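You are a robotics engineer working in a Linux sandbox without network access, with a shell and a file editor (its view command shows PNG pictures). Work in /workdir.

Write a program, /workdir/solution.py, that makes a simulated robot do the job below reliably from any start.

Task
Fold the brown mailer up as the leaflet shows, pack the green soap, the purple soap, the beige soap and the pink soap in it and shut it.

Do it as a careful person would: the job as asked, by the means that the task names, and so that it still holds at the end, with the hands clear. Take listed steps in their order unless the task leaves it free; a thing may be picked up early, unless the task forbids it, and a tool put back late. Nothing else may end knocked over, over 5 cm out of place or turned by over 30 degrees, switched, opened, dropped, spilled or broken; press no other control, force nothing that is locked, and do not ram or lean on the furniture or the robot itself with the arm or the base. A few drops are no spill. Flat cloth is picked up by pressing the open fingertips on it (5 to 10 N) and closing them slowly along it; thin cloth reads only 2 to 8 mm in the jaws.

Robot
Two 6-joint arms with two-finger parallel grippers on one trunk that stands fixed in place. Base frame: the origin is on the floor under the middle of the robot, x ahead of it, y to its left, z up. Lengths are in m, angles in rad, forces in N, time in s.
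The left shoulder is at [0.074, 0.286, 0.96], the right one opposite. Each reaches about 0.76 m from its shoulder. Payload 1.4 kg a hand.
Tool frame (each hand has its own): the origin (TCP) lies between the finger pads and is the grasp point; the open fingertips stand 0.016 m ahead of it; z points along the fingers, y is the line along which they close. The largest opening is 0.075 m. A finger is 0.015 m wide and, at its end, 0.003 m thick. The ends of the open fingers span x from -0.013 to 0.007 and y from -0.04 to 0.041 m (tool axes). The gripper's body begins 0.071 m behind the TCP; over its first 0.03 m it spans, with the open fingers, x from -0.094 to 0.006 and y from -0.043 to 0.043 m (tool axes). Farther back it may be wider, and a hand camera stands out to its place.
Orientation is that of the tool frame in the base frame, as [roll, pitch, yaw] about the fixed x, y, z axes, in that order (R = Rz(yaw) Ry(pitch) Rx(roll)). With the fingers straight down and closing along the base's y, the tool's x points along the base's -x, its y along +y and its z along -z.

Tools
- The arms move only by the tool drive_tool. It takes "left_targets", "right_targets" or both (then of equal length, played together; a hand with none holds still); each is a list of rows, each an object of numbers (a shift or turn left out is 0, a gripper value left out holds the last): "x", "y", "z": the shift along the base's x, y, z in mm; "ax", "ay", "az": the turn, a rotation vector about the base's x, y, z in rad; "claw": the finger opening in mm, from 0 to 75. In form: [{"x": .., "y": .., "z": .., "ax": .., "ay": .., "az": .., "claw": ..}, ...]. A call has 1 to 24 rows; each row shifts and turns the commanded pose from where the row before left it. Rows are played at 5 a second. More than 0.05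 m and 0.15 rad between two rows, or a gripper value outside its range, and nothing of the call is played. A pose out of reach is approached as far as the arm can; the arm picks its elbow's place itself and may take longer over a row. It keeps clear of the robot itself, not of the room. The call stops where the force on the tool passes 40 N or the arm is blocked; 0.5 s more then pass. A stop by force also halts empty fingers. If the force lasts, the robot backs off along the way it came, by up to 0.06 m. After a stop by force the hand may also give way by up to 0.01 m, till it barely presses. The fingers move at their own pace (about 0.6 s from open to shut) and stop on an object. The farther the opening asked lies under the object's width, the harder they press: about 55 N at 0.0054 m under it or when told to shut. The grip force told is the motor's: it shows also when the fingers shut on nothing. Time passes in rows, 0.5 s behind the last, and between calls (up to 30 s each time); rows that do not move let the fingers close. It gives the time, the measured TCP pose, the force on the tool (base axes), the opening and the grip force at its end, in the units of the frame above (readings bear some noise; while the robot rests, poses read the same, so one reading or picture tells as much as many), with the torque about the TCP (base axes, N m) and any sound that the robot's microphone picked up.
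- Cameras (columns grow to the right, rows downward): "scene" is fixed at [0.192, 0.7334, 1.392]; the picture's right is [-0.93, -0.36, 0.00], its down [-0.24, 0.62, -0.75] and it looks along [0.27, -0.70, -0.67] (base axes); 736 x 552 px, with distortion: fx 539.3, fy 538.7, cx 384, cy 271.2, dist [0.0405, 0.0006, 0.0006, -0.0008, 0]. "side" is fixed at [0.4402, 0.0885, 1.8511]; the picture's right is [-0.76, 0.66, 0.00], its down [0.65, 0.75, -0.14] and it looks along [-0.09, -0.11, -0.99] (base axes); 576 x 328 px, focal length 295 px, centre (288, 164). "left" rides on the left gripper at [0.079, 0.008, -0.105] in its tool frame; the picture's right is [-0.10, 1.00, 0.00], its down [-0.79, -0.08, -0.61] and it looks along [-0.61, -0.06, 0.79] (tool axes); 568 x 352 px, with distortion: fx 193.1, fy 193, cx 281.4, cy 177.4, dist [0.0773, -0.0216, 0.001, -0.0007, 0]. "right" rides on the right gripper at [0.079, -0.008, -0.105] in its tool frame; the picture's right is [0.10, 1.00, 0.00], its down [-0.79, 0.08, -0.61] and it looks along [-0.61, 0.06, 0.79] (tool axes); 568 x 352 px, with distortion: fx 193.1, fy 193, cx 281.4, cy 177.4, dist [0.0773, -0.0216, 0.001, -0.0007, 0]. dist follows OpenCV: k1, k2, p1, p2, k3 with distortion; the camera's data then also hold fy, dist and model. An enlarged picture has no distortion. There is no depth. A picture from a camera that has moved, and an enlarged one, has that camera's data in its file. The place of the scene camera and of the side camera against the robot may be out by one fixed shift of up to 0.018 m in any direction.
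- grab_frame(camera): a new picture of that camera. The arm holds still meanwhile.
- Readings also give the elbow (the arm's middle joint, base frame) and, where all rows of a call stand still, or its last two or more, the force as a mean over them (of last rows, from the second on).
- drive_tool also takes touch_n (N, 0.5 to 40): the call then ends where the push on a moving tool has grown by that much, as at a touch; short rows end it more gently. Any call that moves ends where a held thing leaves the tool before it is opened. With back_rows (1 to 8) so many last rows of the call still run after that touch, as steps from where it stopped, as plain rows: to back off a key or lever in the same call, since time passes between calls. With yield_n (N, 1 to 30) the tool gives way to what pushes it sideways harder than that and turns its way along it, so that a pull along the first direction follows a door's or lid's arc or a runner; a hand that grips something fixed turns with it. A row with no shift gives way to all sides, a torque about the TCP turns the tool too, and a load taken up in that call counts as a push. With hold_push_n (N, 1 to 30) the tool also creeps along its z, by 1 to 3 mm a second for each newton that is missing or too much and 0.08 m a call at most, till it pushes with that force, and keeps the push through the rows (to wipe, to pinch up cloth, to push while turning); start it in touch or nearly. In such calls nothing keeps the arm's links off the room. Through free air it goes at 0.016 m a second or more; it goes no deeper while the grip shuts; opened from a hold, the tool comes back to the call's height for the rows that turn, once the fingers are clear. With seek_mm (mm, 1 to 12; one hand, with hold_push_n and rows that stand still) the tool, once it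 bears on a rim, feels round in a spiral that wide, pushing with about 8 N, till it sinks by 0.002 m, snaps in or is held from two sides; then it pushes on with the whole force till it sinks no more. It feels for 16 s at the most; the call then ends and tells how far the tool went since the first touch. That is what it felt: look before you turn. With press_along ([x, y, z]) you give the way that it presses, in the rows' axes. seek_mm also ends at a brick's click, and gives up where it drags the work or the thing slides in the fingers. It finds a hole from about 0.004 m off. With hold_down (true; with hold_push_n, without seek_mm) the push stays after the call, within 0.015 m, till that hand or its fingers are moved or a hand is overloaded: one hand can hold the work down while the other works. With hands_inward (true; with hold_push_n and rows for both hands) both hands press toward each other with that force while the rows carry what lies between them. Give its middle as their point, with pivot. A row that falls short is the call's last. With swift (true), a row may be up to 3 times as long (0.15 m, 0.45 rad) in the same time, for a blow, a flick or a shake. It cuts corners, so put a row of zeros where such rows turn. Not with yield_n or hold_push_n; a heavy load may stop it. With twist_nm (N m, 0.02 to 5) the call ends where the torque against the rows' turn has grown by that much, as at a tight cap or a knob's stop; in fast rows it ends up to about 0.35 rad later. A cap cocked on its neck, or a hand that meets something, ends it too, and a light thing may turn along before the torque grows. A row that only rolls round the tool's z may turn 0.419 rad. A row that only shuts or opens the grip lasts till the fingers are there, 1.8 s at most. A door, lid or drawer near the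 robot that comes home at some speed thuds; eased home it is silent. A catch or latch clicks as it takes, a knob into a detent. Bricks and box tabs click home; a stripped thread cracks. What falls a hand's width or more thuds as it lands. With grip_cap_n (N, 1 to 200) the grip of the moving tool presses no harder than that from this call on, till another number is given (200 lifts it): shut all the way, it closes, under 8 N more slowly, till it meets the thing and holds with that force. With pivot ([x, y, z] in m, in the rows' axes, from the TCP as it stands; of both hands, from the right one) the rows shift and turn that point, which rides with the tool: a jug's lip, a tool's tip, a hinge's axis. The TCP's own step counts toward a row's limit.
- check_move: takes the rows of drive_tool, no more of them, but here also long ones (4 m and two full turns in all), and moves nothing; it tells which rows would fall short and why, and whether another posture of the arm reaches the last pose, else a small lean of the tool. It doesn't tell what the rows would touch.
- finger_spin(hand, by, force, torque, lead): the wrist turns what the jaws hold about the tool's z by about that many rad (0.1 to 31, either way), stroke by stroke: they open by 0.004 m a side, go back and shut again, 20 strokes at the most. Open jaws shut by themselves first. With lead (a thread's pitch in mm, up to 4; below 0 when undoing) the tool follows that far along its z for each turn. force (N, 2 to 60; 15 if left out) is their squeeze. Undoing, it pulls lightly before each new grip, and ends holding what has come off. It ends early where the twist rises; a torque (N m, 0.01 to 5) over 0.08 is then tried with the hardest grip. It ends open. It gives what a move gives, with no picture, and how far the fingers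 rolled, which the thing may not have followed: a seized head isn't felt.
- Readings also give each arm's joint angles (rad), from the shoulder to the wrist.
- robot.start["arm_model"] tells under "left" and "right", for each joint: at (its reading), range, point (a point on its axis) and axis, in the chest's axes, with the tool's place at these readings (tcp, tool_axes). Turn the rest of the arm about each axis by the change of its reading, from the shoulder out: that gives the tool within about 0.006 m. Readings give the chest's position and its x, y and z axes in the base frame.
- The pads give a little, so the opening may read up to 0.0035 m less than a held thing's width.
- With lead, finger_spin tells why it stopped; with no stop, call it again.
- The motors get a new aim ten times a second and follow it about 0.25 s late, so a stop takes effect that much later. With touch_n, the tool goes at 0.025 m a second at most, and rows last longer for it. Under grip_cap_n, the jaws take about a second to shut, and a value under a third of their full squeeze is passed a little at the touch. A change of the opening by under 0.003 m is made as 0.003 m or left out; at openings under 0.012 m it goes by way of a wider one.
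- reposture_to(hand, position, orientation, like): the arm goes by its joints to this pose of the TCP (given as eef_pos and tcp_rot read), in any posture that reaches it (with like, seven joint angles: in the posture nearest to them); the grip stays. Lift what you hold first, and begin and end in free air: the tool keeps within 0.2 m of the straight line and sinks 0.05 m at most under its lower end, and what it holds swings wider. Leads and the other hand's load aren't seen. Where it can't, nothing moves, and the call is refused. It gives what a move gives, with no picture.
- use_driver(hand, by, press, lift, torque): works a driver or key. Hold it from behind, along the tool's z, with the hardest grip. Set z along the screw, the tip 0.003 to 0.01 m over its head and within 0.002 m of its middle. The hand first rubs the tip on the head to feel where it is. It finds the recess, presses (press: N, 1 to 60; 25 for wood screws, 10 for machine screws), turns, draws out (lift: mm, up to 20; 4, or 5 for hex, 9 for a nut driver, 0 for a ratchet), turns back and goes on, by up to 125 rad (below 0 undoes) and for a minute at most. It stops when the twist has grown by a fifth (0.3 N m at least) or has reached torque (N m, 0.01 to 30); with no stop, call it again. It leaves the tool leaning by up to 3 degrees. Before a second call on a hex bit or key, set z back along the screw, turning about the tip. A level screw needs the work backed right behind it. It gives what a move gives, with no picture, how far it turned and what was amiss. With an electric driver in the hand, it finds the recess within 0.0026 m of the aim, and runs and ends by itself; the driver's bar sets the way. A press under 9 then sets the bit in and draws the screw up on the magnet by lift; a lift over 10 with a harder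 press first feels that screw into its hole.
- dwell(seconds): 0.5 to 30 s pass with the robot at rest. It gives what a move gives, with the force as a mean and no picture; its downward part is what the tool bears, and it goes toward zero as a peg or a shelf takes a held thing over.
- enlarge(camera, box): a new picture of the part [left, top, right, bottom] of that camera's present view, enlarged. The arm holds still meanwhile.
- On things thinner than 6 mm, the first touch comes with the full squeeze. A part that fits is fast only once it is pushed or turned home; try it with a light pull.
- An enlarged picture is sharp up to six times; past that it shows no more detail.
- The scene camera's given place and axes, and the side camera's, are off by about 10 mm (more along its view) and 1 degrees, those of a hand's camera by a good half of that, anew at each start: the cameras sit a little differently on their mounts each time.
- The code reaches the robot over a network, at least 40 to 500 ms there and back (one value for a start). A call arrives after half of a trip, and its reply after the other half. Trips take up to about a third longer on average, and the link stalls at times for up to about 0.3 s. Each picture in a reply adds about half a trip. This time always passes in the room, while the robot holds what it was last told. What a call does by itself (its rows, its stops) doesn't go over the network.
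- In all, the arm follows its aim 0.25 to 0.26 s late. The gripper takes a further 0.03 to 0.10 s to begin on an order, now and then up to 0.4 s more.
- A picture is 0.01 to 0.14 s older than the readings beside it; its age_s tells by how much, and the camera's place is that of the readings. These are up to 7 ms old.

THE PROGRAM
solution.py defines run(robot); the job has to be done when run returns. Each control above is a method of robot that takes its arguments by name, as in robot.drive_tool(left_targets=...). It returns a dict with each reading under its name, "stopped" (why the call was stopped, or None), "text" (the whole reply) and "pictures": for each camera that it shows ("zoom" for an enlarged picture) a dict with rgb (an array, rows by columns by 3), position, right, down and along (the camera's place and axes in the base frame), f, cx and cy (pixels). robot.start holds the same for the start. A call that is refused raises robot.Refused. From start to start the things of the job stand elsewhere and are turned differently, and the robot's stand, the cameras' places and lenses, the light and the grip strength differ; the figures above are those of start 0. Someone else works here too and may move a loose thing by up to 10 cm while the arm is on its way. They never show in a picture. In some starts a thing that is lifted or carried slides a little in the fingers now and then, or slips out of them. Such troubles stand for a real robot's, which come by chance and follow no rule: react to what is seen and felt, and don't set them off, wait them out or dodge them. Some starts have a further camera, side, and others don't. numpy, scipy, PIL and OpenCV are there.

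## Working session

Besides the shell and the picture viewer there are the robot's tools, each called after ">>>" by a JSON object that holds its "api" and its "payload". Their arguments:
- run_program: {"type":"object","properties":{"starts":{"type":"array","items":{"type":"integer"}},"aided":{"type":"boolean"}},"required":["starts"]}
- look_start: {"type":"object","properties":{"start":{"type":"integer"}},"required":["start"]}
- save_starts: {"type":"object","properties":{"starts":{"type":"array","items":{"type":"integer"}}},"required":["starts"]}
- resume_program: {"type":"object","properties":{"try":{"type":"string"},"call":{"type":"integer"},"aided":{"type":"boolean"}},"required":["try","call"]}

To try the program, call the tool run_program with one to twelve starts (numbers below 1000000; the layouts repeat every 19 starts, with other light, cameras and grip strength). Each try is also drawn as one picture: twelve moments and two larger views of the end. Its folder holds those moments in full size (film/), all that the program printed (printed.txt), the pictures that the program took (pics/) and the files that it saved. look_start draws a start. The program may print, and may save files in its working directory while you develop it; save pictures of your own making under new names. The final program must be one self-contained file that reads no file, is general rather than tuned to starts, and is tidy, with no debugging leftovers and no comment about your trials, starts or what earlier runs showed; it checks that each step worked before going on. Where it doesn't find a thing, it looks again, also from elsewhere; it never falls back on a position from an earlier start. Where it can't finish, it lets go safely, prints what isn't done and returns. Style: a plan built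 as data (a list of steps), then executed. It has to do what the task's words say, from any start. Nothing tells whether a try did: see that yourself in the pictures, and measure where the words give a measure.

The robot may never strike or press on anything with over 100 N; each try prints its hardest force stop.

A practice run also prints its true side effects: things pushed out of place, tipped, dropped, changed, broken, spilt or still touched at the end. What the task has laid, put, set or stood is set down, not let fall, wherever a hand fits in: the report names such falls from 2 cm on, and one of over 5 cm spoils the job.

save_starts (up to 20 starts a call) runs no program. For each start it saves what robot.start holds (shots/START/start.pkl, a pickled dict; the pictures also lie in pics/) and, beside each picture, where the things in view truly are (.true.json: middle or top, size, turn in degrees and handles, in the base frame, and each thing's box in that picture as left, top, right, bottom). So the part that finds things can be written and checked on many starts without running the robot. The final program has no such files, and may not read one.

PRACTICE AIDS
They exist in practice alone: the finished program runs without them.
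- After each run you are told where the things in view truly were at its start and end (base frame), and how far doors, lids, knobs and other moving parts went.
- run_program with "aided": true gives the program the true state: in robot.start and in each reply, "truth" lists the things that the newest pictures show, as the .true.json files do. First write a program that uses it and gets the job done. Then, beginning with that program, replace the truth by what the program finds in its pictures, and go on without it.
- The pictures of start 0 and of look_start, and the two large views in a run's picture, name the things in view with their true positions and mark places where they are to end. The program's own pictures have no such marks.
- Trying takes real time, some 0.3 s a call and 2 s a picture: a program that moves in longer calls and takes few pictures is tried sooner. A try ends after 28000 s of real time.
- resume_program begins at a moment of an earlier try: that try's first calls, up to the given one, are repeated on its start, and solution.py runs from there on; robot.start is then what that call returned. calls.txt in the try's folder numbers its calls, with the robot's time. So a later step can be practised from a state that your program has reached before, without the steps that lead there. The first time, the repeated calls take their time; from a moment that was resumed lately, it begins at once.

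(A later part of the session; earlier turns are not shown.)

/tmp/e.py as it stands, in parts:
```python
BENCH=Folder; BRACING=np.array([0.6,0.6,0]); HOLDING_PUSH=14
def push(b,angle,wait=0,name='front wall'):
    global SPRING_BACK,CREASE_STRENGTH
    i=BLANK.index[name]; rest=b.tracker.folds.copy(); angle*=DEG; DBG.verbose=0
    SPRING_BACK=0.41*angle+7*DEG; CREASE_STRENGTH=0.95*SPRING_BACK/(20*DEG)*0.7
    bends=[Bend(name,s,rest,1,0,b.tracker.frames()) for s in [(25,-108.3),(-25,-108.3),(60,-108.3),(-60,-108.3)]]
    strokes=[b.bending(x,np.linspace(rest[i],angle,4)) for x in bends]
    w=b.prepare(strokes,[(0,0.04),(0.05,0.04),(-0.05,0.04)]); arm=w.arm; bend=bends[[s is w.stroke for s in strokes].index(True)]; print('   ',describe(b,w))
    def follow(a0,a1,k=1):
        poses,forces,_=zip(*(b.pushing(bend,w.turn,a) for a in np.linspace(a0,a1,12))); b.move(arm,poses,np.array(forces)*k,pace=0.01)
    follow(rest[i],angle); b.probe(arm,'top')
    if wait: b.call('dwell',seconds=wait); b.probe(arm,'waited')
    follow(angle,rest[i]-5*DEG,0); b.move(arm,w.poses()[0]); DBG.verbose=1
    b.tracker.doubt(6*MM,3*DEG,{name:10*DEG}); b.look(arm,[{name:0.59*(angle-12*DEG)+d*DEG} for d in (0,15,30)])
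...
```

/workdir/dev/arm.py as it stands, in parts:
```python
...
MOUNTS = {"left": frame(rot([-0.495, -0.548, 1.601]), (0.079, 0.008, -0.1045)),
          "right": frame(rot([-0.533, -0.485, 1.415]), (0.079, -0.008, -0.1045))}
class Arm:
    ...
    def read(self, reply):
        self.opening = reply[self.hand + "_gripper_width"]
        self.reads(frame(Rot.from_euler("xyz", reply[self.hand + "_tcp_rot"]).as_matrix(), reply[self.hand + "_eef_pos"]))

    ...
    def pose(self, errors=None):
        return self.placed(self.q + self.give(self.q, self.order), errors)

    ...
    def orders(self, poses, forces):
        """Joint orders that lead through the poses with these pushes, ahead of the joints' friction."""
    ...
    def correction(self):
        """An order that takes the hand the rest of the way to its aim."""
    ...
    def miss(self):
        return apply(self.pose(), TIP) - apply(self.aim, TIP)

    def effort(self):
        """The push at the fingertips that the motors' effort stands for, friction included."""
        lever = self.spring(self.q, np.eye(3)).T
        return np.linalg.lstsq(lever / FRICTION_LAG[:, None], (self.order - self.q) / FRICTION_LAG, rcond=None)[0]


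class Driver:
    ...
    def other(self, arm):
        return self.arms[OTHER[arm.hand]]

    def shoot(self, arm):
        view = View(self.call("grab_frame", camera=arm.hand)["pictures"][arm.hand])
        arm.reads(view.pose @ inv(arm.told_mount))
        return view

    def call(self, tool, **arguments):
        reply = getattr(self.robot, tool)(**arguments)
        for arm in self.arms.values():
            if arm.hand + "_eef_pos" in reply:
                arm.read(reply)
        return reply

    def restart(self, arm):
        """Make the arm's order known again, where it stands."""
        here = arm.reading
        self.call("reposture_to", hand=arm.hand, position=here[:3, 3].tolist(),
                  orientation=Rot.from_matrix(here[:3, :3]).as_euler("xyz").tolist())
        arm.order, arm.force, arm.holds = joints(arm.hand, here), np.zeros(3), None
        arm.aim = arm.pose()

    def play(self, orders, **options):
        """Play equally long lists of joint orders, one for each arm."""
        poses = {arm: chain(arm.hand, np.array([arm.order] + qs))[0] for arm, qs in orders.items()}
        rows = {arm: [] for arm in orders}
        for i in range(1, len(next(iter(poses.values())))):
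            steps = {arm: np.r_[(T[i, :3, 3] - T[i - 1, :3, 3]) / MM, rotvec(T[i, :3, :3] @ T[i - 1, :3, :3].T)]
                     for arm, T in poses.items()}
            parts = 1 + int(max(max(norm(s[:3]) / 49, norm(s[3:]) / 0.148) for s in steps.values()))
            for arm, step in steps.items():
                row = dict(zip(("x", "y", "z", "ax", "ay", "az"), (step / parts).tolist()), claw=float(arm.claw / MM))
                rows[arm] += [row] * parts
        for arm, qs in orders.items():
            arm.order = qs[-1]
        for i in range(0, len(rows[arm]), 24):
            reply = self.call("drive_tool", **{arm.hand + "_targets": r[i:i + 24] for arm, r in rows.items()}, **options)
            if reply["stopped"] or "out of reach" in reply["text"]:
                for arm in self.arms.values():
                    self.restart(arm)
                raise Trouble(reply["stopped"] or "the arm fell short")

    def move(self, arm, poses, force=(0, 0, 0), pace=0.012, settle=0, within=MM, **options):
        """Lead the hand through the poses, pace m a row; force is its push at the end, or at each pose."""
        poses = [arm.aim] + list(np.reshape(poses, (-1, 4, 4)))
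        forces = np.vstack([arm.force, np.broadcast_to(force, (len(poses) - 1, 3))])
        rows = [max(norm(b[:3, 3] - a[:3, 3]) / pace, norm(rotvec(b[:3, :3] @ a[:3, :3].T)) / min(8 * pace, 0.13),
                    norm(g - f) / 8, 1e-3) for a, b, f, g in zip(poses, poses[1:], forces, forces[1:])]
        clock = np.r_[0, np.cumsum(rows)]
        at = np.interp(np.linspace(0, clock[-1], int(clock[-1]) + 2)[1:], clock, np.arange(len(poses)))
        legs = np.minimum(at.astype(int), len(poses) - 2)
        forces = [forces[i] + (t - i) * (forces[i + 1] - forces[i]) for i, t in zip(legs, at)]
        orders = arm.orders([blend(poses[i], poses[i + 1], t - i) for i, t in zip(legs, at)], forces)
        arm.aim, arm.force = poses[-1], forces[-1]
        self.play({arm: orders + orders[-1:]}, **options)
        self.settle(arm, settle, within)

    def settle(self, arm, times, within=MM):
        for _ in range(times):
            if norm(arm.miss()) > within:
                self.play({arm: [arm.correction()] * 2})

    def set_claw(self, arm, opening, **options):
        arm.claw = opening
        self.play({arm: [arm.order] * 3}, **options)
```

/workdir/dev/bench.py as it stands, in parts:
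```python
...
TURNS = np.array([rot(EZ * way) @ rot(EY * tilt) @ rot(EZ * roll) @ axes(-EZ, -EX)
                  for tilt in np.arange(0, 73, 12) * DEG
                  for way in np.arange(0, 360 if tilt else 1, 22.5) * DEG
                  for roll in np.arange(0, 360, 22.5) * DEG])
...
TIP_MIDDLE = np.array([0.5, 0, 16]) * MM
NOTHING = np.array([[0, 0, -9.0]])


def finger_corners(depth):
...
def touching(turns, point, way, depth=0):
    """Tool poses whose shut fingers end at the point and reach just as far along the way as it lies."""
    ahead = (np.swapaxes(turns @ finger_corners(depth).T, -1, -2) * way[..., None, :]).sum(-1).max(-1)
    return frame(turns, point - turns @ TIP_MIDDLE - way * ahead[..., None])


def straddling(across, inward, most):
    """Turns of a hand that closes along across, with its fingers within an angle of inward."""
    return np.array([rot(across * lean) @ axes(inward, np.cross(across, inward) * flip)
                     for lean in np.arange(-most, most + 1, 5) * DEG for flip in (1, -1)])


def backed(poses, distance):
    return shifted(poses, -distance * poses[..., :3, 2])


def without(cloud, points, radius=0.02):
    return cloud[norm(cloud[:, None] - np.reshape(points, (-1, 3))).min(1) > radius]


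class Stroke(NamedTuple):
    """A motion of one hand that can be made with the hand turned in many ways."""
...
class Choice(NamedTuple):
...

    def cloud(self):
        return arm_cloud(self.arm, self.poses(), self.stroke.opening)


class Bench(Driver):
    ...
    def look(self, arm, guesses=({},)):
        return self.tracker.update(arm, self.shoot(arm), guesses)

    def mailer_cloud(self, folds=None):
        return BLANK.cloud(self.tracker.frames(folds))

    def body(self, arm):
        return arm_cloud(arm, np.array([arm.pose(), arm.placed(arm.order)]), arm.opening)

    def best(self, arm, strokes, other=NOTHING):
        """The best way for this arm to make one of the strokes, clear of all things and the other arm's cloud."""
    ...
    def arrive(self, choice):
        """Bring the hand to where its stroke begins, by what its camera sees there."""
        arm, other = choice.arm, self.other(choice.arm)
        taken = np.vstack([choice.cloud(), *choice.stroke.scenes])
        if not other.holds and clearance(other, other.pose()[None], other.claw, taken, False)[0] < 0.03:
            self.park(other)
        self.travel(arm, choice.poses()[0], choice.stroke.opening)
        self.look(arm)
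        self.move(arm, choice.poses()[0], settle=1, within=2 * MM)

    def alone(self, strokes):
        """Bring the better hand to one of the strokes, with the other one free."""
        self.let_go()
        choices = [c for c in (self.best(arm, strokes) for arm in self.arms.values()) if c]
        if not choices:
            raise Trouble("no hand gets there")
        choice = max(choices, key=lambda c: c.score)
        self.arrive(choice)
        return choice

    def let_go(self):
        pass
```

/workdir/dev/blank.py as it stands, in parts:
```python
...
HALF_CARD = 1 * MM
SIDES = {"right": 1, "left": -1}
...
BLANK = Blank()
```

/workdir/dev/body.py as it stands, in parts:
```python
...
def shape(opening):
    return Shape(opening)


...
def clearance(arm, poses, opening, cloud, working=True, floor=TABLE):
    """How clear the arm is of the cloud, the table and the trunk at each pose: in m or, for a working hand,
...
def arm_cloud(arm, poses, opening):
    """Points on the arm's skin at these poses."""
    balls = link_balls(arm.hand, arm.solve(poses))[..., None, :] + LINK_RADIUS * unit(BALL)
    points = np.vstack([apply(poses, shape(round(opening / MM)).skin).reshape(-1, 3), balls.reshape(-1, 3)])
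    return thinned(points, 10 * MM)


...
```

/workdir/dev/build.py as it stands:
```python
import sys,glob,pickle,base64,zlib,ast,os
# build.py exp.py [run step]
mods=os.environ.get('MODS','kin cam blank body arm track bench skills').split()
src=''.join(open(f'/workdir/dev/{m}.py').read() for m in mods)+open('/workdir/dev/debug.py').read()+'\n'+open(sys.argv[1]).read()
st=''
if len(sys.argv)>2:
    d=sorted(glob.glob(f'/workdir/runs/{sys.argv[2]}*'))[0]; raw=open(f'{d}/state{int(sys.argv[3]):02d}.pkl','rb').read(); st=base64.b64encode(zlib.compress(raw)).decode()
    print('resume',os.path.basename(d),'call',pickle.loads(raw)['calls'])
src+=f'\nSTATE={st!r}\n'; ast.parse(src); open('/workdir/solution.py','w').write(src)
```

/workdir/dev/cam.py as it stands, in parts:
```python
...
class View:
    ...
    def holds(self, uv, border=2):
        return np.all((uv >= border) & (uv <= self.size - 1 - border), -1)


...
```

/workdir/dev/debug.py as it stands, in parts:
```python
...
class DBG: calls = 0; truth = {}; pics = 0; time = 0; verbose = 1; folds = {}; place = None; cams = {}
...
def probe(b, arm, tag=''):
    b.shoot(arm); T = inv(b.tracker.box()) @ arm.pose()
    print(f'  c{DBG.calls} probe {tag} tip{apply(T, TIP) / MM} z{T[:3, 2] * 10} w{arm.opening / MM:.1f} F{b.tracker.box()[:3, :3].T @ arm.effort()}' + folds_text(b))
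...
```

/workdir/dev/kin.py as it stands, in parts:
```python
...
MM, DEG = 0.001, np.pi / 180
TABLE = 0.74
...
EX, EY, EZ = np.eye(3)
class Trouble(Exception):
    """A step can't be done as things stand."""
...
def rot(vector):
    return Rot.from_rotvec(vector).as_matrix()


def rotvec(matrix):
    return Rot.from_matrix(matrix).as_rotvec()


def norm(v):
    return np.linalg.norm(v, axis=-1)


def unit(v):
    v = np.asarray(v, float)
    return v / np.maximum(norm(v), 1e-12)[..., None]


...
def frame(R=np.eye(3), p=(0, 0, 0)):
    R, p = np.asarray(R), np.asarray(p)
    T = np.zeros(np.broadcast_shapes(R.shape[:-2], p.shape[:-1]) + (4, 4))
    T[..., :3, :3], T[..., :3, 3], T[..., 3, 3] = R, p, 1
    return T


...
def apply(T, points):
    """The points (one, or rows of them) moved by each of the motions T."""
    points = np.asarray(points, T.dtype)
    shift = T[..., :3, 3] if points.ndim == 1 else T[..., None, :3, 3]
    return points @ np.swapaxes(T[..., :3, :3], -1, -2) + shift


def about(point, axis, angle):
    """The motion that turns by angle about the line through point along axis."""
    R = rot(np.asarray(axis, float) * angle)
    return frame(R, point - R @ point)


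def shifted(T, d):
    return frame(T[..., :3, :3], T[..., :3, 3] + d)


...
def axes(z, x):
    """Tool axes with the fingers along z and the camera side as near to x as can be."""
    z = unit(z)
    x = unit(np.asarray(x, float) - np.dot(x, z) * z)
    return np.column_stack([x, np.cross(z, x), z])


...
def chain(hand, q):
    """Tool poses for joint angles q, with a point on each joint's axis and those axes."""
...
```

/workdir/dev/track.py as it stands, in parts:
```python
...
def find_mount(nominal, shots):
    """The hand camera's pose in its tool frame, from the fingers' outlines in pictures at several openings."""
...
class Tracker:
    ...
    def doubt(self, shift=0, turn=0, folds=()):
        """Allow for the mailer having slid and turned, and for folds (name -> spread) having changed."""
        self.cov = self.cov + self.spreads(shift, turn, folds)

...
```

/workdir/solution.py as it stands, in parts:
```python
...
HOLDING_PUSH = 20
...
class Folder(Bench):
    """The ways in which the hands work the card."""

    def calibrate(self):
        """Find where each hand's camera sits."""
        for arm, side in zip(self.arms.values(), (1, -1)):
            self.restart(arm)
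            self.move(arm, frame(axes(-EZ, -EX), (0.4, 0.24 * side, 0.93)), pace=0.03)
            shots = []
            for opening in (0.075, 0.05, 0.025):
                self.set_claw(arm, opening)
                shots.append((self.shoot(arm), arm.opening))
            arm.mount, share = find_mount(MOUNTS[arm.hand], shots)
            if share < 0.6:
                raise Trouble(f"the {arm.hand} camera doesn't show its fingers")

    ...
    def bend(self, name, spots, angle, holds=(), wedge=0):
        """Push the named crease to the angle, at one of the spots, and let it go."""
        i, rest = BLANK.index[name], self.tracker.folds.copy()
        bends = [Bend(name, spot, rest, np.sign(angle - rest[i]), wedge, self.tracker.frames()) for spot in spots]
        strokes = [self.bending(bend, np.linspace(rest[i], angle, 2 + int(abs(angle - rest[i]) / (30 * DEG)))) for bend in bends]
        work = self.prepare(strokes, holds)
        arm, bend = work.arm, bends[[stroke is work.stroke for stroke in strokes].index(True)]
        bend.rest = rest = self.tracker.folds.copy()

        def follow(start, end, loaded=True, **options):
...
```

```bash
cd /workdir && python3 - <<'E'
s=open('dev/bench.py').read()
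s=s[:s.index("    def alone(self")]
s+='''    def let_go(self):
        for arm in self.arms.values():
            if arm.holds:
                arm.holds = None
                self.move(arm, arm.aim)
                self.withdraw(arm)

    def withdraw(self, arm):
        """Open the hand and draw it back from the card."""
        self.set_claw(arm, GRIP_OPENING)
        self.move(arm, backed(arm.aim, GRIP_DEPTH + 0.025), pace=0.015)
        self.tracker.doubt(2 * MM, 1.5 * DEG)

    def grasp(self, choice):
        """Close the hand on the card; the light mailer falls in with it."""
        arm = choice.arm
        self.arrive(choice)
        self.move(arm, choice.poses()[1], pace=0.008, settle=1)
        self.set_claw(arm, 0, grip_cap_n=CARD_GRIP)
        self.tracker.doubt(2 * MM, 1.5 * DEG)

    def plan(self, strokes, holds):
        """The best hand and posture for one of the strokes, and for one of the holds by the other hand."""
        pairs = []
        for arm in self.arms.values():
            for stroke in strokes:
                work = self.best(arm, [stroke])
                hold = work and self.best(self.other(arm), holds, work.cloud(True))
                if work and holds and not hold:
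                    fingers = shape(0).skin[shape(0).skin[:, 2] > -0.04]
                    hold = self.best(self.other(arm), holds, np.vstack([*apply(work.poses(), fingers), *work.stroke.scenes]))
                    work = hold and self.best(arm, [stroke], hold.cloud())
                if work:
                    pairs.append((work.score + (0.5 * hold.score if hold else 0), work, hold))
        if not pairs:
            raise Trouble("no hand gets there")
        return max(pairs, key=lambda pair: pair[0])[1:]

    def prepare(self, strokes, holds=()):
        """Bring a hand to where one of the strokes begins, while the other has one of the holds."""
        for arm in self.arms.values():
            if arm.holds in [hold.about for hold in holds]:
                work = self.best(self.other(arm), strokes, self.body(arm))
                if work:
                    self.arrive(work)
                    return work
        self.let_go()
        work, hold = self.plan(strokes, holds)
        if hold:
            self.grasp(hold)
            self.move(hold.arm, hold.poses()[1:], -HOLDING_PUSH * EZ)
            hold.arm.holds = hold.stroke.about
        self.arrive(work)
        return work
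'''
s=s.replace("NOTHING = np.array([[0, 0, -9.0]])\n","NOTHING = np.array([[0, 0, -9.0]])\nGRIP_DEPTH, GRIP_OPENING, CARD_GRIP, HOLDING_PUSH = 8 * MM, 16 * MM, 200, 12\n")
s=s.replace('''    def cloud(self):
        return arm_cloud(self.arm, self.poses(), self.stroke.opening)
''','''    def cloud(self, with_card=False):
        cloud = arm_cloud(self.arm, self.poses(), self.stroke.opening)
        return np.vstack([cloud, *self.stroke.scenes]) if with_card else cloud
''').replace("taken = np.vstack([choice.cloud(), *choice.stroke.scenes])\n        if not other.holds and clearance(other, other.pose()[None], other.claw, taken, False)","if not other.holds and clearance(other, other.pose()[None], other.claw, choice.cloud(True), False)")
open('dev/bench.py','w').write(s)
E
cat > dev/skills.py <<'E'


# ---------------------------------------------------------------- folding

CREASE_STIFFNESS = 2.1      # N m a rad, for each m of crease
SET_SHARE, SET_START = 0.57, 10 * DEG
OVERLAP = 11 * MM
FRONT = BLANK.index["front wall"]
WALL = 52.1 * MM


def set_by(rest, angle):
    """Where creases come to rest once they have been bent to the angle."""
    kept = SET_SHARE * np.sign(angle) * np.maximum(np.abs(angle) - SET_START, 0)
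    return np.where(angle >= rest, np.maximum(rest, kept), np.where(angle < 0, np.minimum(rest, kept), rest))


def moments(rest, folds):
    return CREASE_STIFFNESS * BLANK.hinged * (folds - set_by(rest, folds))


def bent_by(rest, moment):
    strain = moment / CREASE_STIFFNESS / BLANK.hinged
    yielded = (strain - np.sign(strain) * SET_SHARE * SET_START) / (1 - SET_SHARE)
    return np.where(strain > 0, np.maximum(rest + strain, yielded), np.minimum(rest + strain, np.maximum(yielded, 0 * rest + rest + strain)))


class Spot:
    """A place on the blank's rim (mm, in the flat drawing), to be pushed from behind (way 1) or from the front (-1)."""

    def __init__(self, x, y, way=1):
        self.point, self.way = np.array([x, y, 0]) * MM, way
        nearest = np.argmin(norm(BLANK.points - self.point) + (BLANK.beyond >= 0))
        self.panel, self.out = BLANK.owner[nearest], BLANK.normals[nearest]
        self.creases = np.nonzero(BLANK.carries[:, self.panel])[0][1:]

    def rim(self, frames):
        """The spot's place, the way out of the panel there, and the way in which it is pushed."""
        T = frames[self.panel]
        return apply(T, self.point), T[:3, :3] @ self.out, T[:3, 2] * self.way

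    def levers(self, frames):
        """How the spot moves with each crease that carries it."""
        hinges, ways = BLANK.hinges(frames)
        return np.cross(ways, self.rim(frames)[0] - hinges)[self.creases]

    def touched(self, frames, turns, depth=OVERLAP):
        """Tool poses in which the shut fingers reach past the rim and touch the panel, and how squarely they bear."""
        edge, out, normal = self.rim(frames)
        along, ahead = np.cross(out, normal), turns[..., 2]
        flat = unit(ahead - (ahead @ along)[..., None] * along)
        on_face = (flat @ normal > 0)[..., None]
        side = np.where(on_face, normal, np.cross(flat, along))
        return touching(turns, edge - normal * HALF_CARD + depth * np.where(on_face, -out, flat), side, depth), side @ normal


class Folder(Bench):
    """The ways in which the hands work the card."""

    def calibrate(self):
        """Find where each hand's camera sits."""
        for arm, side in zip(self.arms.values(), (1, -1)):
            self.restart(arm)
            self.move(arm, frame(axes(-EZ, -EX), (0.4, 0.24 * side, 0.93)), pace=0.03)
            shots = []
            for opening in (0.075, 0.05, 0.025):
                self.set_claw(arm, opening)
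                shots.append((self.shoot(arm), arm.opening))
            arm.mount, share = find_mount(MOUNTS[arm.hand], shots)
            if share < 0.6:
                raise Trouble(f"the {arm.hand} camera doesn't show its fingers")

    def folded(self, name, angle):
        folds = self.tracker.folds.copy()
        folds[BLANK.index[name]] = angle
        return folds

    def measure(self, arm, guesses, creases, slid=2 * MM):
        """Look at the mailer after these creases were worked; the guesses are at all its folds."""
        self.tracker.doubt(slid, 8 * slid, {BLANK.names[i]: 8 * DEG for i in creases})
        return self.look(arm, [{BLANK.names[i]: folds[i] for i in creases} for folds in guesses])

    def pinching(self, x, heel, tilts, angles):
        """One finger stands on the base, heel behind the front wall; the other takes that wall through the angles,
        while the hand leans back by the tilts."""
        now = self.tracker.folds[FRONT]
        foot = np.array([x, -56.2 * MM + heel, HALF_CARD])
        rim = heel * np.cos(tilts) + WALL * np.cos(angles - tilts)
        widths = np.where(angles - tilts < np.pi / 2, rim, heel * np.sin(angles) / np.sin(angles - tilts + 1e-9)) + HALF_CARD * np.sin(angles - tilts)
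        widths = np.r_[widths[0] + 8 * MM, widths]

        def course(turns):
            poses = [about(foot, -EX, tilt) @ touching(turns, foot - EY * width / 2, -EZ) for tilt, width in zip(np.r_[tilts[0], tilts], widths)]
            return self.tracker.box() @ np.array([shifted(poses[0], EZ * (0.015 + WALL * np.sin(now))), *poses]), -4 * turns[..., 2, 2] - 4
        scene = BLANK.cloud(self.tracker.frames())[BLANK.skin_owner != FRONT]
        scene = without(scene, apply(self.tracker.box(), foot), 0.04)
        return Stroke(course, straddling(EY, -EZ, 30), [scene] * (len(widths) + 1), widths[0], widths)

    def pinch(self, heel, tilts, angles, squeeze, dwell=0):
        rest = self.tracker.folds.copy()
        work = self.prepare([self.pinching(x * MM, heel, tilts, angles) for x in (25, -25, 55, -55)])
        arm, poses, widths = work.arm, work.poses(), work.stroke.about
        self.move(arm, poses[1], pace=0.008, settle=0)
        self.move(arm, poses[1], -7 * EZ)
        self.set_claw(arm, widths[1] - squeeze, grip_cap_n=8 if squeeze else 200)
        self.move(arm, poses[2:], -14 * EZ, claws=widths[1:] - squeeze)
        self.probe(arm, 'up')
        if dwell:
            self.call("dwell", seconds=dwell)
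            self.probe(arm, 'dwelt')
        self.move(arm, poses[:1:-1][1:], -7 * EZ, claws=widths[::-1][1:-1] + 3 * MM)
        self.move(arm, poses[0], claws=widths[0])
        folds = self.folded("front wall", angles[-1])
        self.measure(arm, [set_by(rest, folds), rest], [FRONT, *[BLANK.index[f"{side} front ear"] for side in SIDES]], 5 * MM)

    def gripping(self, spot, states, lean=60):
        """The stroke that takes a panel by its faces at the spot, and follows it through these folds."""
        def course(turns):
            poses = [self.tracker.frames(folds)[spot.panel] @ frame(turns, spot.point - GRIP_DEPTH * spot.out) for folds in states()]
            return [backed(poses[0], GRIP_DEPTH + 0.025), *poses], -turns[..., 2] @ spot.out
        scenes = [self.mailer_cloud(folds) for folds in states()]
        return Stroke(course, straddling(EZ, -spot.out, lean), scenes[:1] + scenes, GRIP_OPENING, tuple(spot.point))

    def front_holds(self):
        return [self.gripping(Spot(x, -108.3), lambda: [self.tracker.folds]) for x in (25, -25, 60, -60)]

    def flexed(self, spot, rest, crease, angle):
        """All folds, and the push at the spot, when that push has brought the crease to the angle."""
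        folds = rest.copy()
        folds[crease] = angle
        for _ in range(6):
            frames = self.tracker.frames(folds)
            normal, levers = spot.rim(frames)[2], np.zeros(len(folds))
            levers[spot.creases] = spot.levers(frames) @ normal
            push = moments(rest, folds)[crease] / levers[crease]
            folds = (folds + bent_by(rest, push * levers)) / 2
            folds[crease] = angle
        return folds, push * normal

    def bending(self, spot, crease, angle, merit=0):
        """The stroke that pushes the crease to the angle."""
        rest = self.tracker.folds.copy()
        low = spot.rim(self.tracker.frames())[0][2] < TABLE + 0.012
        start = rest[crease] + low * 0.011 / norm(spot.levers(self.tracker.frames())[list(spot.creases).index(crease)])
        angles = np.linspace(start, angle, 2 + int(abs(angle - start) / (30 * DEG)))
        states = [self.folded(BLANK.names[crease], start)] + [self.flexed(spot, rest, crease, a)[0] for a in angles[1:]]

        def course(turns):
            turns = self.tracker.box()[:3, :3] @ turns
            poses, square = zip(*(spot.touched(self.tracker.frames(folds), turns) for folds in states))
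            _, out, normal = spot.rim(self.tracker.frames(states[0]))
            back = 0.025 * out + 0.005 * EZ if low else -0.014 * normal - 0.008 * turns[..., 2]
            return [shifted(poses[0], back), *poses], merit + 2 * np.mean(square, 0) - 9 * (np.min(square, 0) < 0.65)
        scenes = [without(self.mailer_cloud(folds), spot.rim(self.tracker.frames(folds))[0]) for folds in states]
        return Stroke(course, TURNS, scenes[:1] + scenes, 0, (spot, start, low))

    def slip_under(self, arm, pose, lift, tilt):
        """The holding hand lifts the mailer by its front wall, so that this hand's fingers get under it."""
        holder, box = self.other(arm), self.tracker.box()
        held, push = holder.aim, holder.force
        self.move(holder, shifted(about(apply(box, BLANK.crease[FRONT]), box[:3, 0], tilt) @ held, lift * EZ))
        self.move(arm, pose, pace=0.008, settle=1)
        self.probe(arm, 'under')
        self.move(holder, [held, held], [0 * EZ, push])

    def bend(self, name, spots, angle, holds, lift=None):
        """Push the named crease to the angle, at one of the spots, and let it go."""
        crease = BLANK.index[name]
        work = self.prepare([self.bending(spot, crease, angle, -0.5 * k) for k, same in enumerate(spots) for spot in same], holds)
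        arm, (spot, told, low), rest = work.arm, work.stroke.about, self.tracker.folds.copy()

        def follow(start, end, loaded=1):
            states = [self.flexed(spot, rest, crease, a) for a in np.linspace(start, end, 2 + int(abs(end - start) / (8 * DEG)))[1:]]
            turn = self.tracker.box()[:3, :3] @ work.turn
            self.move(arm, [spot.touched(self.tracker.frames(folds), turn)[0] for folds, _ in states], [loaded * push for _, push in states], pace=0.01)

        if low:
            self.slip_under(arm, work.poses()[1], *lift)
        else:
            self.move(arm, work.poses()[1], pace=0.008)
        now = told
        for goal in (now + 0.4 * (angle - now), now + 0.85 * (angle - now), angle, angle):
            if (angle - now) * spot.way < 4 * DEG:
                break
            follow(told, told + goal - now)
            told += goal - now
            self.measure(arm, [self.flexed(spot, rest, crease, goal)[0], set_by(rest, self.tracker.folds)], spot.creases)
            now = self.tracker.folds[crease]
            if (told - now) * spot.way > 30 * DEG:
                break
        rest = set_by(rest, self.tracker.folds)
        follow(told, rest[crease], 0)
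        _, out, normal = spot.rim(self.tracker.frames(rest))
        self.move(arm, shifted(arm.aim, 0.015 * out - 0.01 * normal * (normal[2] < 0.9)))
        self.measure(arm, [rest], spot.creases)
E
python3 - <<'E'
s=open('/workdir/dev/arm.py').read()
s=s.replace('''    def play(self, orders, **options):
        """Play equally long lists of joint orders, one for each arm."""
        poses = {arm: chain(arm.hand, np.array([arm.order] + qs))[0] for arm, qs in orders.items()}
        rows = {arm: [] for arm in orders}
        for i in range(1, len(next(iter(poses.values())))):
            steps = {arm: np.r_[(T[i, :3, 3] - T[i - 1, :3, 3]) / MM, rotvec(T[i, :3, :3] @ T[i - 1, :3, :3].T)]
                     for arm, T in poses.items()}
            parts = 1 + int(max(max(norm(s[:3]) / 49, norm(s[3:]) / 0.148) for s in steps.values()))
            for arm, step in steps.items():
                row = dict(zip(("x", "y", "z", "ax", "ay", "az"), (step / parts).tolist()), claw=float(arm.claw / MM))
                rows[arm] += [row] * parts
        for arm, qs in orders.items():
            arm.order = qs[-1]
        for i in range(0, len(rows[arm]), 24):
            reply = self.call("drive_tool", **{arm.hand + "_targets": r[i:i + 24] for arm, r in rows.items()}, **options)
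''','''    def play(self, arm, orders, claws=None, **options):
        """Play a list of joint orders, each with its opening."""
        poses, rows = chain(arm.hand, np.array([arm.order, *orders]))[0], []
        claws = np.clip([arm.claw] * len(orders) if claws is None else claws, 0, 0.075)
        for a, b, claw in zip(poses, poses[1:], claws):
            step = np.r_[(b[:3, 3] - a[:3, 3]) / MM, rotvec(b[:3, :3] @ a[:3, :3].T)]
            parts = 1 + int(max(norm(step[:3]) / 49, norm(step[3:]) / 0.148))
            rows += [dict(zip(("x", "y", "z", "ax", "ay", "az"), (step / parts).tolist()), claw=float(claw / MM))] * parts
        arm.order, arm.claw = orders[-1], claws[-1]
        for i in range(0, len(rows), 24):
            reply = self.call("drive_tool", **{arm.hand + "_targets": rows[i:i + 24]}, **options)
''')
s=s.replace('''settle=0, within=MM, **options):
        """Lead the hand through the poses, pace m a row; force is its push at the end, or at each pose."""''','''settle=0, within=MM, claws=None, **options):
        """Lead the hand through the poses, pace m a row, with its push and opening at the end or at each pose."""''')
s=s.replace('''        rows = [max(norm(b[:3, 3] - a[:3, 3]) / pace, norm(rotvec(b[:3, :3] @ a[:3, :3].T)) / min(8 * pace, 0.13),
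                    norm(g - f) / 8, 1e-3) for a, b, f, g in zip(poses, poses[1:], forces, forces[1:])]
        clock = np.r_[0, np.cumsum(rows)]
''','''        claws = np.r_[arm.claw, np.broadcast_to(arm.claw if claws is None else claws, len(poses) - 1)]
        rows = [max(norm(b[:3, 3] - a[:3, 3]) / pace, norm(rotvec(b[:3, :3] @ a[:3, :3].T)) / min(8 * pace, 0.13), 1e-3)
                for a, b in zip(poses, poses[1:])]
        clock = np.r_[0, np.cumsum(np.max([rows, norm(np.diff(forces, axis=0)) / 8, np.abs(np.diff(claws)) / pace], 0))]
''')
s=s.replace("self.play({arm: orders + orders[-1:]}, **options)","self.play(arm, orders + orders[-1:], np.interp([*at, at[-1]], np.arange(len(poses)), claws), **options)")
s=s.replace("self.play({arm: [arm.correction()] * 2})","self.play(arm, [arm.correction()] * 2)")
s=s.replace('''        arm.claw = opening
        self.play({arm: [arm.order] * 3}, **options)''','''        self.play(arm, [arm.order] * 3, [opening] * 3, **options)''')
open('/workdir/dev/arm.py','w').write(s)
E
cat > dev/e0.py <<'E'
BENCH=Folder
def setup(b):
    m=DBG.truth['brown mailer']; b.tracker.place[:]=m['centre'][0],m['centre'][1],m['yaw']*DEG
    b.calibrate()
    for a in b.arms.values(): b.look(a)
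def pinch1(b):
    now=b.tracker.folds[1]; t=np.linspace(-2.5,45,4)*DEG; b.pinch(13*MM,t,now+t+2.5*DEG,10*MM)
def pinch2(b,heel,top,dwell=0):
    now=b.tracker.folds[1]; heel*=MM
    t0=-2.5*DEG
    t=np.r_[np.linspace(t0,45*DEG,4),45*DEG,45*DEG,45*DEG]; a=np.r_[now+t[:4]-t0]; a=np.r_[a,np.linspace(a[-1],top*DEG,4)[1:]]
    b.pinch(heel,t,a,2*MM,dwell)
def bend(b,name,spots,angle,lift=None): b.bend(name,[[Spot(*s) for s in same] for same in spots],angle*DEG,b.front_holds(),lift and (lift[0]*MM,lift[1]*DEG))
E
sed -i 's/self.set_claw(arm, widths\[1\] - squeeze, grip_cap_n=8 if squeeze else 200)/self.set_claw(arm, widths[1] - squeeze, grip_cap_n=8 if squeeze > 5 * MM else 200)/' dev/skills.py
(cat dev/e0.py; echo "STEPS=[(setup,),(pinch1,),(pinch2,16,120),(pinch2,38,152,12),(zoom,'fw'),(bend,'back wall',[[(s*104,130) for s in (1,-1)],[(s*113.7,144.4) for s in (1,-1)],[(s*120.7,162) for s in (1,-1)]],90,(3,22)),(zoom,'bw')]") > /tmp/e.py; python3 dev/build.py /tmp/e.py 024 1
```

```text
resume 024_start11 call 18
```

>>> {"api": "resume_program", "payload": {"try": "024_start11", "call": 18, "aided": true}}

```text
start 11: the program ran to its end; ended at 38 s after 12 calls; force stops 0; side effects: none; picture: runs/031_start11/film.png
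truly, at the start (base frame, m): brown mailer middle [0.373, 0.154, 0.741], turned -109.0 degrees; green soap middle [0.428, -0.239, 0.754], turned 149.0 degrees; brown mailer inside top [0.377, 0.152, 0.742], turned -109.0 degrees; purple soap middle [0.358, -0.204, 0.754], turned 152.0 degrees; beige soap middle [0.396, -0.303, 0.754], turned 155.0 degrees; pink soap middle [0.326, -0.269, 0.754], turned 158.0 degrees; green soap tray middle [0.377, -0.254, 0.745], turned 154.0 degrees; brown mailer right front ear middle [0.261, 0.077, 0.741], turned to -0.0 degrees (shut 90.0, open 0.0); brown mailer right wall top middle [0.327, 0.019, 0.741], turned to 0.0 degrees (shut 90.0, open 0.0); brown mailer right inner wall middle [0.318, -0.008, 0.741], turned to 0.0 degrees (shut 90.0, open 0.0); brown mailer right outer wall middle [0.337, 0.046, 0.741], turned to -0.0 degrees (shut 90.0, open 0.0); brown mailer right back ear middle [0.415, 0.024, 0.741], turned to 0.0 degrees (shut 90.0, open 0.0); brown mailer front wall middle [0.295, 0.18, 0.741], turned to 0.0 degrees (shut 90.0, open 0.0); brown mailer back wall middle [0.451, 0.127, 0.741], turned to -0.0 degrees (shut 90.0, open 0.0); brown mailer right lid wing middle [0.498, 0.009, 0.741], turned to 0.0 degrees (shut 90.0, open 0.0); brown mailer left front ear middle [0.332, 0.283, 0.741], turned to -0.0 degrees (shut 90.0, open 0.0)
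truly, at the end (base frame, m): brown mailer middle [0.372, 0.155, 0.741], turned -109.0 degrees; green soap middle [0.428, -0.239, 0.754], turned 149.0 degrees; brown mailer inside top [0.375, 0.153, 0.743], turned -109.0 degrees; purple soap middle [0.358, -0.204, 0.754], turned 152.0 degrees; beige soap middle [0.396, -0.303, 0.754], turned 155.0 degrees; pink soap middle [0.326, -0.269, 0.754], turned 158.0 degrees; brown mailer right front ear middle [0.259, 0.078, 0.741], turned to 0.0 degrees (shut 90.0, open 0.0); brown mailer front wall middle [0.294, 0.182, 0.741], turned to 0.1 degrees (shut 90.0, open 0.0); brown mailer right outer wall middle [0.334, 0.047, 0.741], turned to 0.0 degrees (shut 90.0, open 0.0); brown mailer right wall top middle [0.325, 0.02, 0.741], turned to -0.0 degrees (shut 90.0, open 0.0); brown mailer right inner wall middle [0.315, -0.007, 0.741], turned to -0.0 degrees (shut 90.0, open 0.0); brown mailer right back ear middle [0.412, 0.025, 0.741], turned to 0.0 degrees (shut 90.0, open 0.0); brown mailer left front ear middle [0.331, 0.284, 0.741], turned to 0.0 degrees (shut 90.0, open 0.0); brown mailer back wall middle [0.45, 0.127, 0.741], turned to -0.0 degrees (shut 90.0, open 0.0); brown mailer left outer wall middle [0.409, 0.262, 0.741], turned to 0.0 degrees (shut 90.0, open 0.0); brown mailer left wall top middle [0.418, 0.289, 0.741], turned to -0.0 degrees (shut 90.0, open 0.0)
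truly, parts that move: brown mailer right front ear turns from 90 (shut) to 0 (open) degrees: -0 at the start, -0 to -0 on the way, 0 at the end; brown mailer right wall top turns from 90 (shut) to 0 (open) degrees: 0 at the start, 0 to 0 on the way, -0 at the end; brown mailer right inner wall turns from 90 (shut) to 0 (open) degrees: 0 at the start, 0 to 0 on the way, -0 at the end; brown mailer right outer wall turns from 90 (shut) to 0 (open) degrees: -0 at the start, -0 to -0 on the way, 0 at the end; brown mailer right back ear turns from 90 (shut) to 0 (open) degrees: 0 at the start, 0 to 0 on the way, 0 at the end; brown mailer front wall turns from 90 (shut) to 0 (open) degrees: 0 at the start, 0 to 0.1 on the way, 0.1 at the end; brown mailer back wall turns from 90 (shut) to 0 (open) degrees: -0 at the start, -0 to -0 on the way, -0 at the end; brown mailer right lid wing turns from 90 (shut) to 0 (open) degrees: 0 at the start, 0 to 0 on the way, 0 at the end
== 1 c18 t0 real0 cpu0 pinch1
  c18 arrive r s1.6 z[-3  0 -9] x[ 9  0 -3]
  c20 look r 0.86/188 d6.8 tip[ 60.4 -89.9  15.9] F[-1.6  0.2 -5.8] M(373, 154, 741, -109, 0) est[ 377.4  153.7 -108.6]
  c27 probe up tip[ 53.8 -68.8  23.4] z[-3.3 -6.6 -6.7] w50.1 F[  1.2   2.2 -11.4] M(370, 155, 741, -109, 0) est[ 377.4  153.7 -108.6]
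  c30 look r 0.86/163 d1.1 tip[ 60.1 -81.2   6.6] F[1.8 0.7 7.9] M(372, 155, 741, -109, 0) est[ 377.7  153.8 -109.2]
== 2 c30 t38 real25 cpu1 pinch2 16 120
Traceback (most recent call last):
  File "solution.py", line 1294, in run
    try: step[0](b, *step[1:])
         ~~~~~~~^^^^^^^^^^^^^^
  File "solution.py", line 1311, in pinch2
    b.pinch(heel,t,a,2*MM,dwell)
    ~~~~~~~^^^^^^^^^^^^^^^^^^^^^
  File "solution.py", line 1113, in pinch
    work = self.prepare([self.pinching(x * MM, heel, tilts, angles) for x in (25, -25, 55, -55)])
  File "solution.py", line 1006, in prepare
    work, hold = self.plan(strokes, holds)
                 ~~~~~~~~~^^^^^^^^^^^^^^^^
  File "solution.py", line 994, in plan
    raise Trouble("no hand gets there")
<run_path>.Trouble: no hand gets there

== end c30 t38 real25
```

```bash
cd /workdir && (cat dev/e0.py; cat <<'E'
def trial(b,hand,lean,close,cap,pre,press,tilt=2,heel=14,swing=12):
    DBG.verbose=0; arm=b.arms[hand]; i=1; b.tracker.folds[i]=0; x=(-30 if hand=='left' else 55)*MM
    span=(heel+52.1)*MM; foot=np.array([x,(-56.2+heel)*MM,HALF_CARD]); room=7*MM
    turns=np.array([rot(EY*lean*DEG)@axes(-EZ,EX*f) for f in (1,-1)])
    def course(turns):
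        standing=about(foot,-EX,-tilt*DEG)@touching(turns,foot-EY*(span+room)/2,-EZ); pivot=foot-EY*(room/2)
        return b.tracker.box()@np.array([shifted(standing,0.015*EZ)]+[about(pivot,-EX,a)@standing for a in np.linspace(0,(swing+tilt)*DEG,3)]),np.zeros(turns.shape[:-2])
    c=b.best(arm,[Stroke(course,turns,[NOTHING]*4,span+room)]); b.arrive(c); poses=c.poses()
    b.move(arm,poses[1],pace=0.006); b.move(arm,poses[1],-6*EZ); m=arm.miss(); poses=shifted(poses,m[2]*EZ); b.move(arm,poses[1],-pre*EZ)
    G=lambda:f' w{arm.opening/MM:.1f} g{DBG.reply[hand+"_grasp_force"]} F{arm.effort()[2]:.0f}/{DBG.reply[hand+"_ft_force"][2]:.0f}'
    o=f'{b.tracker.box()[:3,:3].T@m/MM}'
    b.set_claw(arm,span-close*MM,grip_cap_n=cap); o+=G()
    b.move(arm,poses[1:],-press*EZ); o+=G()
    b.shoot(arm); o+=f" {DBG.fresh.get('front wall')}"; b.call('dwell',seconds=2); o+=G(); b.shoot(arm); print('    ',o,DBG.fresh.get('front wall'))
    b.move(arm,poses[1],-3*EZ); b.set_claw(arm,span+room); b.move(arm,poses[0]); b.tracker.doubt(5*MM,2*DEG); b.look(arm)
STEPS=[(setup,)]+[(trial,*a) for a in [('right',20,8,6,14,20),('right',20,8,8,14,20),('right',20,8,4,10,16),('right',20,8,6,14,20,3.5),('right',20,8,6,14,20,0.5),('right',35,8,6,14,20),
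('left',0,8,6,14,20),('left',0,8,4,10,16),('left',0,8,10,18,22),('left',-20,8,6,14,20)]]
E
) > /tmp/e.py; python3 dev/build.py /tmp/e.py 024 1
```

```text
resume 024_start11 call 18
```

>>> {"api": "resume_program", "payload": {"try": "024_start11", "call": 18, "aided": true}}

```text
start 11: the program ran to its end; ended at 244 s after 159 calls; force stops 0; side effects: none; picture: runs/032_start11/film.png
truly, at the start (base frame, m): brown mailer middle [0.373, 0.154, 0.741], turned -109.0 degrees; green soap middle [0.428, -0.239, 0.754], turned 149.0 degrees; brown mailer inside top [0.377, 0.152, 0.742], turned -109.0 degrees; purple soap middle [0.358, -0.204, 0.754], turned 152.0 degrees; beige soap middle [0.396, -0.303, 0.754], turned 155.0 degrees; pink soap middle [0.326, -0.269, 0.754], turned 158.0 degrees; green soap tray middle [0.377, -0.254, 0.745], turned 154.0 degrees; brown mailer right front ear middle [0.261, 0.077, 0.741], turned to -0.0 degrees (shut 90.0, open 0.0); brown mailer right wall top middle [0.327, 0.019, 0.741], turned to 0.0 degrees (shut 90.0, open 0.0); brown mailer right inner wall middle [0.318, -0.008, 0.741], turned to 0.0 degrees (shut 90.0, open 0.0); brown mailer right outer wall middle [0.337, 0.046, 0.741], turned to -0.0 degrees (shut 90.0, open 0.0); brown mailer right back ear middle [0.415, 0.024, 0.741], turned to 0.0 degrees (shut 90.0, open 0.0); brown mailer front wall middle [0.295, 0.18, 0.741], turned to 0.0 degrees (shut 90.0, open 0.0); brown mailer back wall middle [0.451, 0.127, 0.741], turned to -0.0 degrees (shut 90.0, open 0.0); brown mailer right lid wing middle [0.498, 0.009, 0.741], turned to 0.0 degrees (shut 90.0, open 0.0); brown mailer left front ear middle [0.332, 0.283, 0.741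], turned to -0.0 degrees (shut 90.0, open 0.0)
truly, at the end (base frame, m): brown mailer middle [0.363, 0.162, 0.741], turned -109.0 degrees; green soap middle [0.428, -0.239, 0.754], turned 149.0 degrees; brown mailer inside top [0.367, 0.16, 0.743], turned -109.0 degrees; purple soap middle [0.358, -0.204, 0.754], turned 152.0 degrees; beige soap middle [0.396, -0.303, 0.754], turned 155.0 degrees; pink soap middle [0.326, -0.269, 0.754], turned 158.0 degrees; brown mailer front wall middle [0.285, 0.188, 0.743], turned to 4.1 degrees (shut 90.0, open 0.0); brown mailer left front ear middle [0.322, 0.291, 0.743], turned to 0.0 degrees (shut 90.0, open 0.0); brown mailer left outer wall middle [0.4, 0.269, 0.742], turned to 0.0 degrees (shut 90.0, open 0.0); brown mailer left wall top middle [0.41, 0.296, 0.742], turned to 0.0 degrees (shut 90.0, open 0.0); brown mailer right front ear middle [0.251, 0.085, 0.743], turned to 0.1 degrees (shut 90.0, open 0.0); brown mailer left inner wall middle [0.419, 0.323, 0.742], turned to 0.0 degrees (shut 90.0, open 0.0); brown mailer back wall middle [0.441, 0.134, 0.742], turned to -0.4 degrees (shut 90.0, open 0.0); brown mailer right outer wall middle [0.326, 0.054, 0.742], turned to 0.0 degrees (shut 90.0, open 0.0); brown mailer left back ear middle [0.475, 0.238, 0.742], turned to 0.0 degrees (shut 90.0, open 0.0); brown mailer right wall top middle [0.316, 0.027, 0.742], turned to -0.0 degrees (shut 90.0, open 0.0)
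truly, parts that move: brown mailer right front ear turns from 90 (shut) to 0 (open) degrees: -0 at the start, -0 to 0.1 on the way, 0.1 at the end; brown mailer right wall top turns from 90 (shut) to 0 (open) degrees: 0 at the start, 0 to 0 on the way, -0 at the end; brown mailer right inner wall turns from 90 (shut) to 0 (open) degrees: 0 at the start, 0 to 0 on the way, -0 at the end; brown mailer right outer wall turns from 90 (shut) to 0 (open) degrees: -0 at the start, -0 to 0.2 on the way, 0 at the end; brown mailer right back ear turns from 90 (shut) to 0 (open) degrees: 0 at the start, 0 to 0 on the way, 0 at the end; brown mailer front wall turns from 90 (shut) to 0 (open) degrees: 0 at the start, -0.1 to 18.1 on the way, 4.1 at the end; brown mailer back wall turns from 90 (shut) to 0 (open) degrees: -0 at the start, -0.4 to -0 on the way, -0.4 at the end; brown mailer right lid wing turns from 90 (shut) to 0 (open) degrees: 0 at the start, 0 to 0 on the way, 0 at the end
== 1 c18 t0 real0 cpu1 trial right 20 8 6 14 20
     [0.9 0.8 0.9] w60.8 g6.6 F-16/17 w60.2 g3.2 F-17/22 13.4 w60.2 g4.5 F-17/22 13.5
== 2 c34 t42 real26 cpu1 trial right 20 8 8 14 20
     [1.6 0.1 0.8] w62.2 g10.0 F-19/19 w61.6 g6.8 F-17/22 13.5 w61.6 g7.1 F-17/22 13.6
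== 3 c50 t63 real52 cpu2 trial right 20 8 4 10 16
     [ 1.5 -0.2  0.8] w63.3 g3.1 F-15/16 w58.5 g8.2 F-13/16 13.5 w58.5 g7.2 F-13/18 13.5
== 4 c66 t87 real84 cpu2 trial right 20 8 6 14 20 3.5
     [1.  0.3 2.9] w57.1 g2.9 F-18/18 w56.8 g0.2 F-16/22 13.4 w56.6 g0.3 F-16/21 13.3
== 5 c82 t107 real108 cpu2 trial right 20 8 6 14 20 0.5
     [ 0.9 -0.4  0.3] w62.2 g9.9 F-16/15 w61.6 g7.4 F-17/22 12.4 w61.6 g7.4 F-17/22 12.5
== 6 c98 t127 real135 cpu3 trial right 35 8 6 14 20
     [-1.  -0.8  0.5] w61.3 g6.8 F-17/17 w60.8 g3.8 F-15/24 14.9 w60.8 g4.1 F-15/24 15.0
== 7 c114 t149 real162 cpu3 trial left 0 8 6 14 20
     [ 0.4 -2.8 -0.1] w70.6 g5.1 F-21/22 w58.8 g0.1 F-22/21 1.8 w58.8 g0.0 F-22/21 1.8
== 8 c131 t180 real195 cpu4 trial left 0 8 4 10 16
     [-0.2 -4.5 -0. ] w60.5 g2.4 F-17/15 w57.7 g7.7 F-19/16 16.7 w57.7 g8.0 F-18/16 16.7
== 9 c146 t199 real220 cpu4 trial left 0 8 10 18 22
     [ 0.5 -2.8  0.4] w60.8 g8.7 F-24/21 w59.9 g15.5 F-24/23 18.0 w59.9 g15.3 F-24/23 18.1
== 10 c161 t218 real246 cpu4 trial left -20 8 6 14 20
     [-1.2 -0.1  0.2] w63.3 g6.0 F-20/21 w57.7 g0.0 F-22/21 6.1 w57.7 g0.1 F-22/20 6.1
== end c177 t243 real279
```

```bash
cd /workdir && python3 - <<'E'
s=open('dev/skills.py').read()
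a=s.index("    def pinching(self"); b=s.index("    def gripping(self")
s=s[:a]+'''    def pinching(self, x, heel, tilts, widths):
        """One finger stands on the base, heel behind the front wall, and the hand leans back about it."""
        foot = np.array([x, -56.2 * MM + heel, HALF_CARD])
        above = EZ * (0.015 + WALL * np.sin(self.tracker.folds[FRONT]))

        def course(turns):
            poses = [about(foot + 2 * MM * EY, -EX, tilt) @ touching(turns, foot - EY * width / 2, -EZ) for tilt, width in zip(tilts, widths)]
            return self.tracker.box() @ np.array([shifted(poses[0], above), *poses]), -4 * turns[..., 2, 2] - 4
        scene = without(self.mailer_cloud()[BLANK.skin_owner != FRONT], apply(self.tracker.box(), foot), 0.07)
        return Stroke(course, straddling(EY, -EZ, 35), [scene] * (len(widths) + 1), widths[0])

    def pinch(self, top):
        """Take the front wall a stretch further toward the angle top, between one finger on its rim and one on the base."""
        rest = self.tracker.folds.copy()
        flat, heel = rest[FRONT] < 8 * DEG, min(46 * MM, 67 * MM - WALL * np.cos(rest[FRONT]))
        tilts = np.linspace(-2, 36 if flat else 46, 5) * DEG
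        angles = tilts + np.arcsin(np.minimum(np.sin(rest[FRONT]) + heel / WALL * np.sin(tilts), max(0.85, np.sin(rest[FRONT]))))
        if angles[-1] - tilts[-1] > 50 * DEG:
            angles = np.r_[angles, np.linspace(angles[-1], top if heel > 36 * MM else 130 * DEG, 4)[1:]]
            tilts = np.r_[tilts, [tilts[-1]] * 3]
        across = angles - tilts
        widths = np.where(across < np.pi / 2, heel * np.cos(tilts) + WALL * np.cos(across), heel * np.sin(angles) / np.sin(np.maximum(across, 1)))
        widths = np.r_[widths[0] + 7 * MM, np.full(5, widths[0] - 8 * MM) if flat else widths - MM]
        work = self.prepare([self.pinching(x * MM, heel - 3 * MM * flat * (np.arange(1) > -1)[0] * 0, np.r_[tilts[0], tilts], widths + 6 * MM * flat * (np.arange(len(widths)) > 0)) for x in (25, -25, 55, -55)])
        arm, poses = work.arm, work.poses()
        self.move(arm, poses[1], pace=0.008)
        poses = shifted(poses, self.land(arm) * EZ)
        self.move(arm, poses[2], -9 * EZ, claws=widths[1], grip_cap_n=9 if flat else 30)
        self.set_claw(arm, widths[1])
        self.move(arm, poses[2:], np.outer(np.interp(angles / DEG, [120, 150], [-18, -24]), EZ), claws=widths[1:])
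        self.probe(arm, 'up')
        if angles[-1] == top:
            self.call("dwell", seconds=SETTING_TIME)
            self.probe(arm, 'dwelt')
        self.move(arm, poses[:1:-1][1:], -7 * EZ, claws=np.minimum(widths[::-1][1:-1] + 8 * MM + 7 * MM * flat, widths[0]))
        self.move(arm, poses[0], claws=widths[0])
        ears = [BLANK.index[f"{side} front ear"] for side in SIDES]
        self.measure(arm, [set_by(rest, self.folded("front wall", angles[-1])), rest], [FRONT, *ears], 5 * MM)

    def land(self, arm):
        """Bear lightly on what lies under the fingertips; gives how much higher it lies than was thought."""
        self.move(arm, arm.aim, -6 * EZ)
        return min(max(arm.miss()[2], -3 * MM), 4 * MM)

'''+s[b:]
s=s.replace("heel - 3 * MM * flat * (np.arange(1) > -1)[0] * 0","heel").replace("WALL = 52.1 * MM\n","WALL = 52.1 * MM\nSETTING_TIME = 12\n")
open('dev/skills.py','w').write(s)
E
cat > dev/e0.py <<'E'
BENCH=Folder
def setup(b):
    m=DBG.truth['brown mailer']; b.tracker.place[:]=m['centre'][0],m['centre'][1],m['yaw']*DEG
    b.calibrate()
    for a in b.arms.values(): b.look(a)
def front(b):
    for k in range(7):
        if b.tracker.folds[1]>82*DEG: break
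        b.pinch(148*DEG)
def bend(b,name,spots,angle,lift=None): b.bend(name,[[Spot(*s) for s in same] for same in spots],angle*DEG,b.front_holds(),lift and (lift[0]*MM,lift[1]*DEG))
BACK=(bend,'back wall',[[(s*104,130) for s in (1,-1)],[(s*113.7,144.4) for s in (1,-1)],[(s*120.7,162) for s in (1,-1)]],90,(3,22))
E
(cat dev/e0.py; echo "STEPS=[(setup,),(front,),(zoom,'fw'),BACK,(zoom,'bw')]") > /tmp/e.py; python3 dev/build.py /tmp/e.py 024 1
```

```text
resume 024_start11 call 18
```

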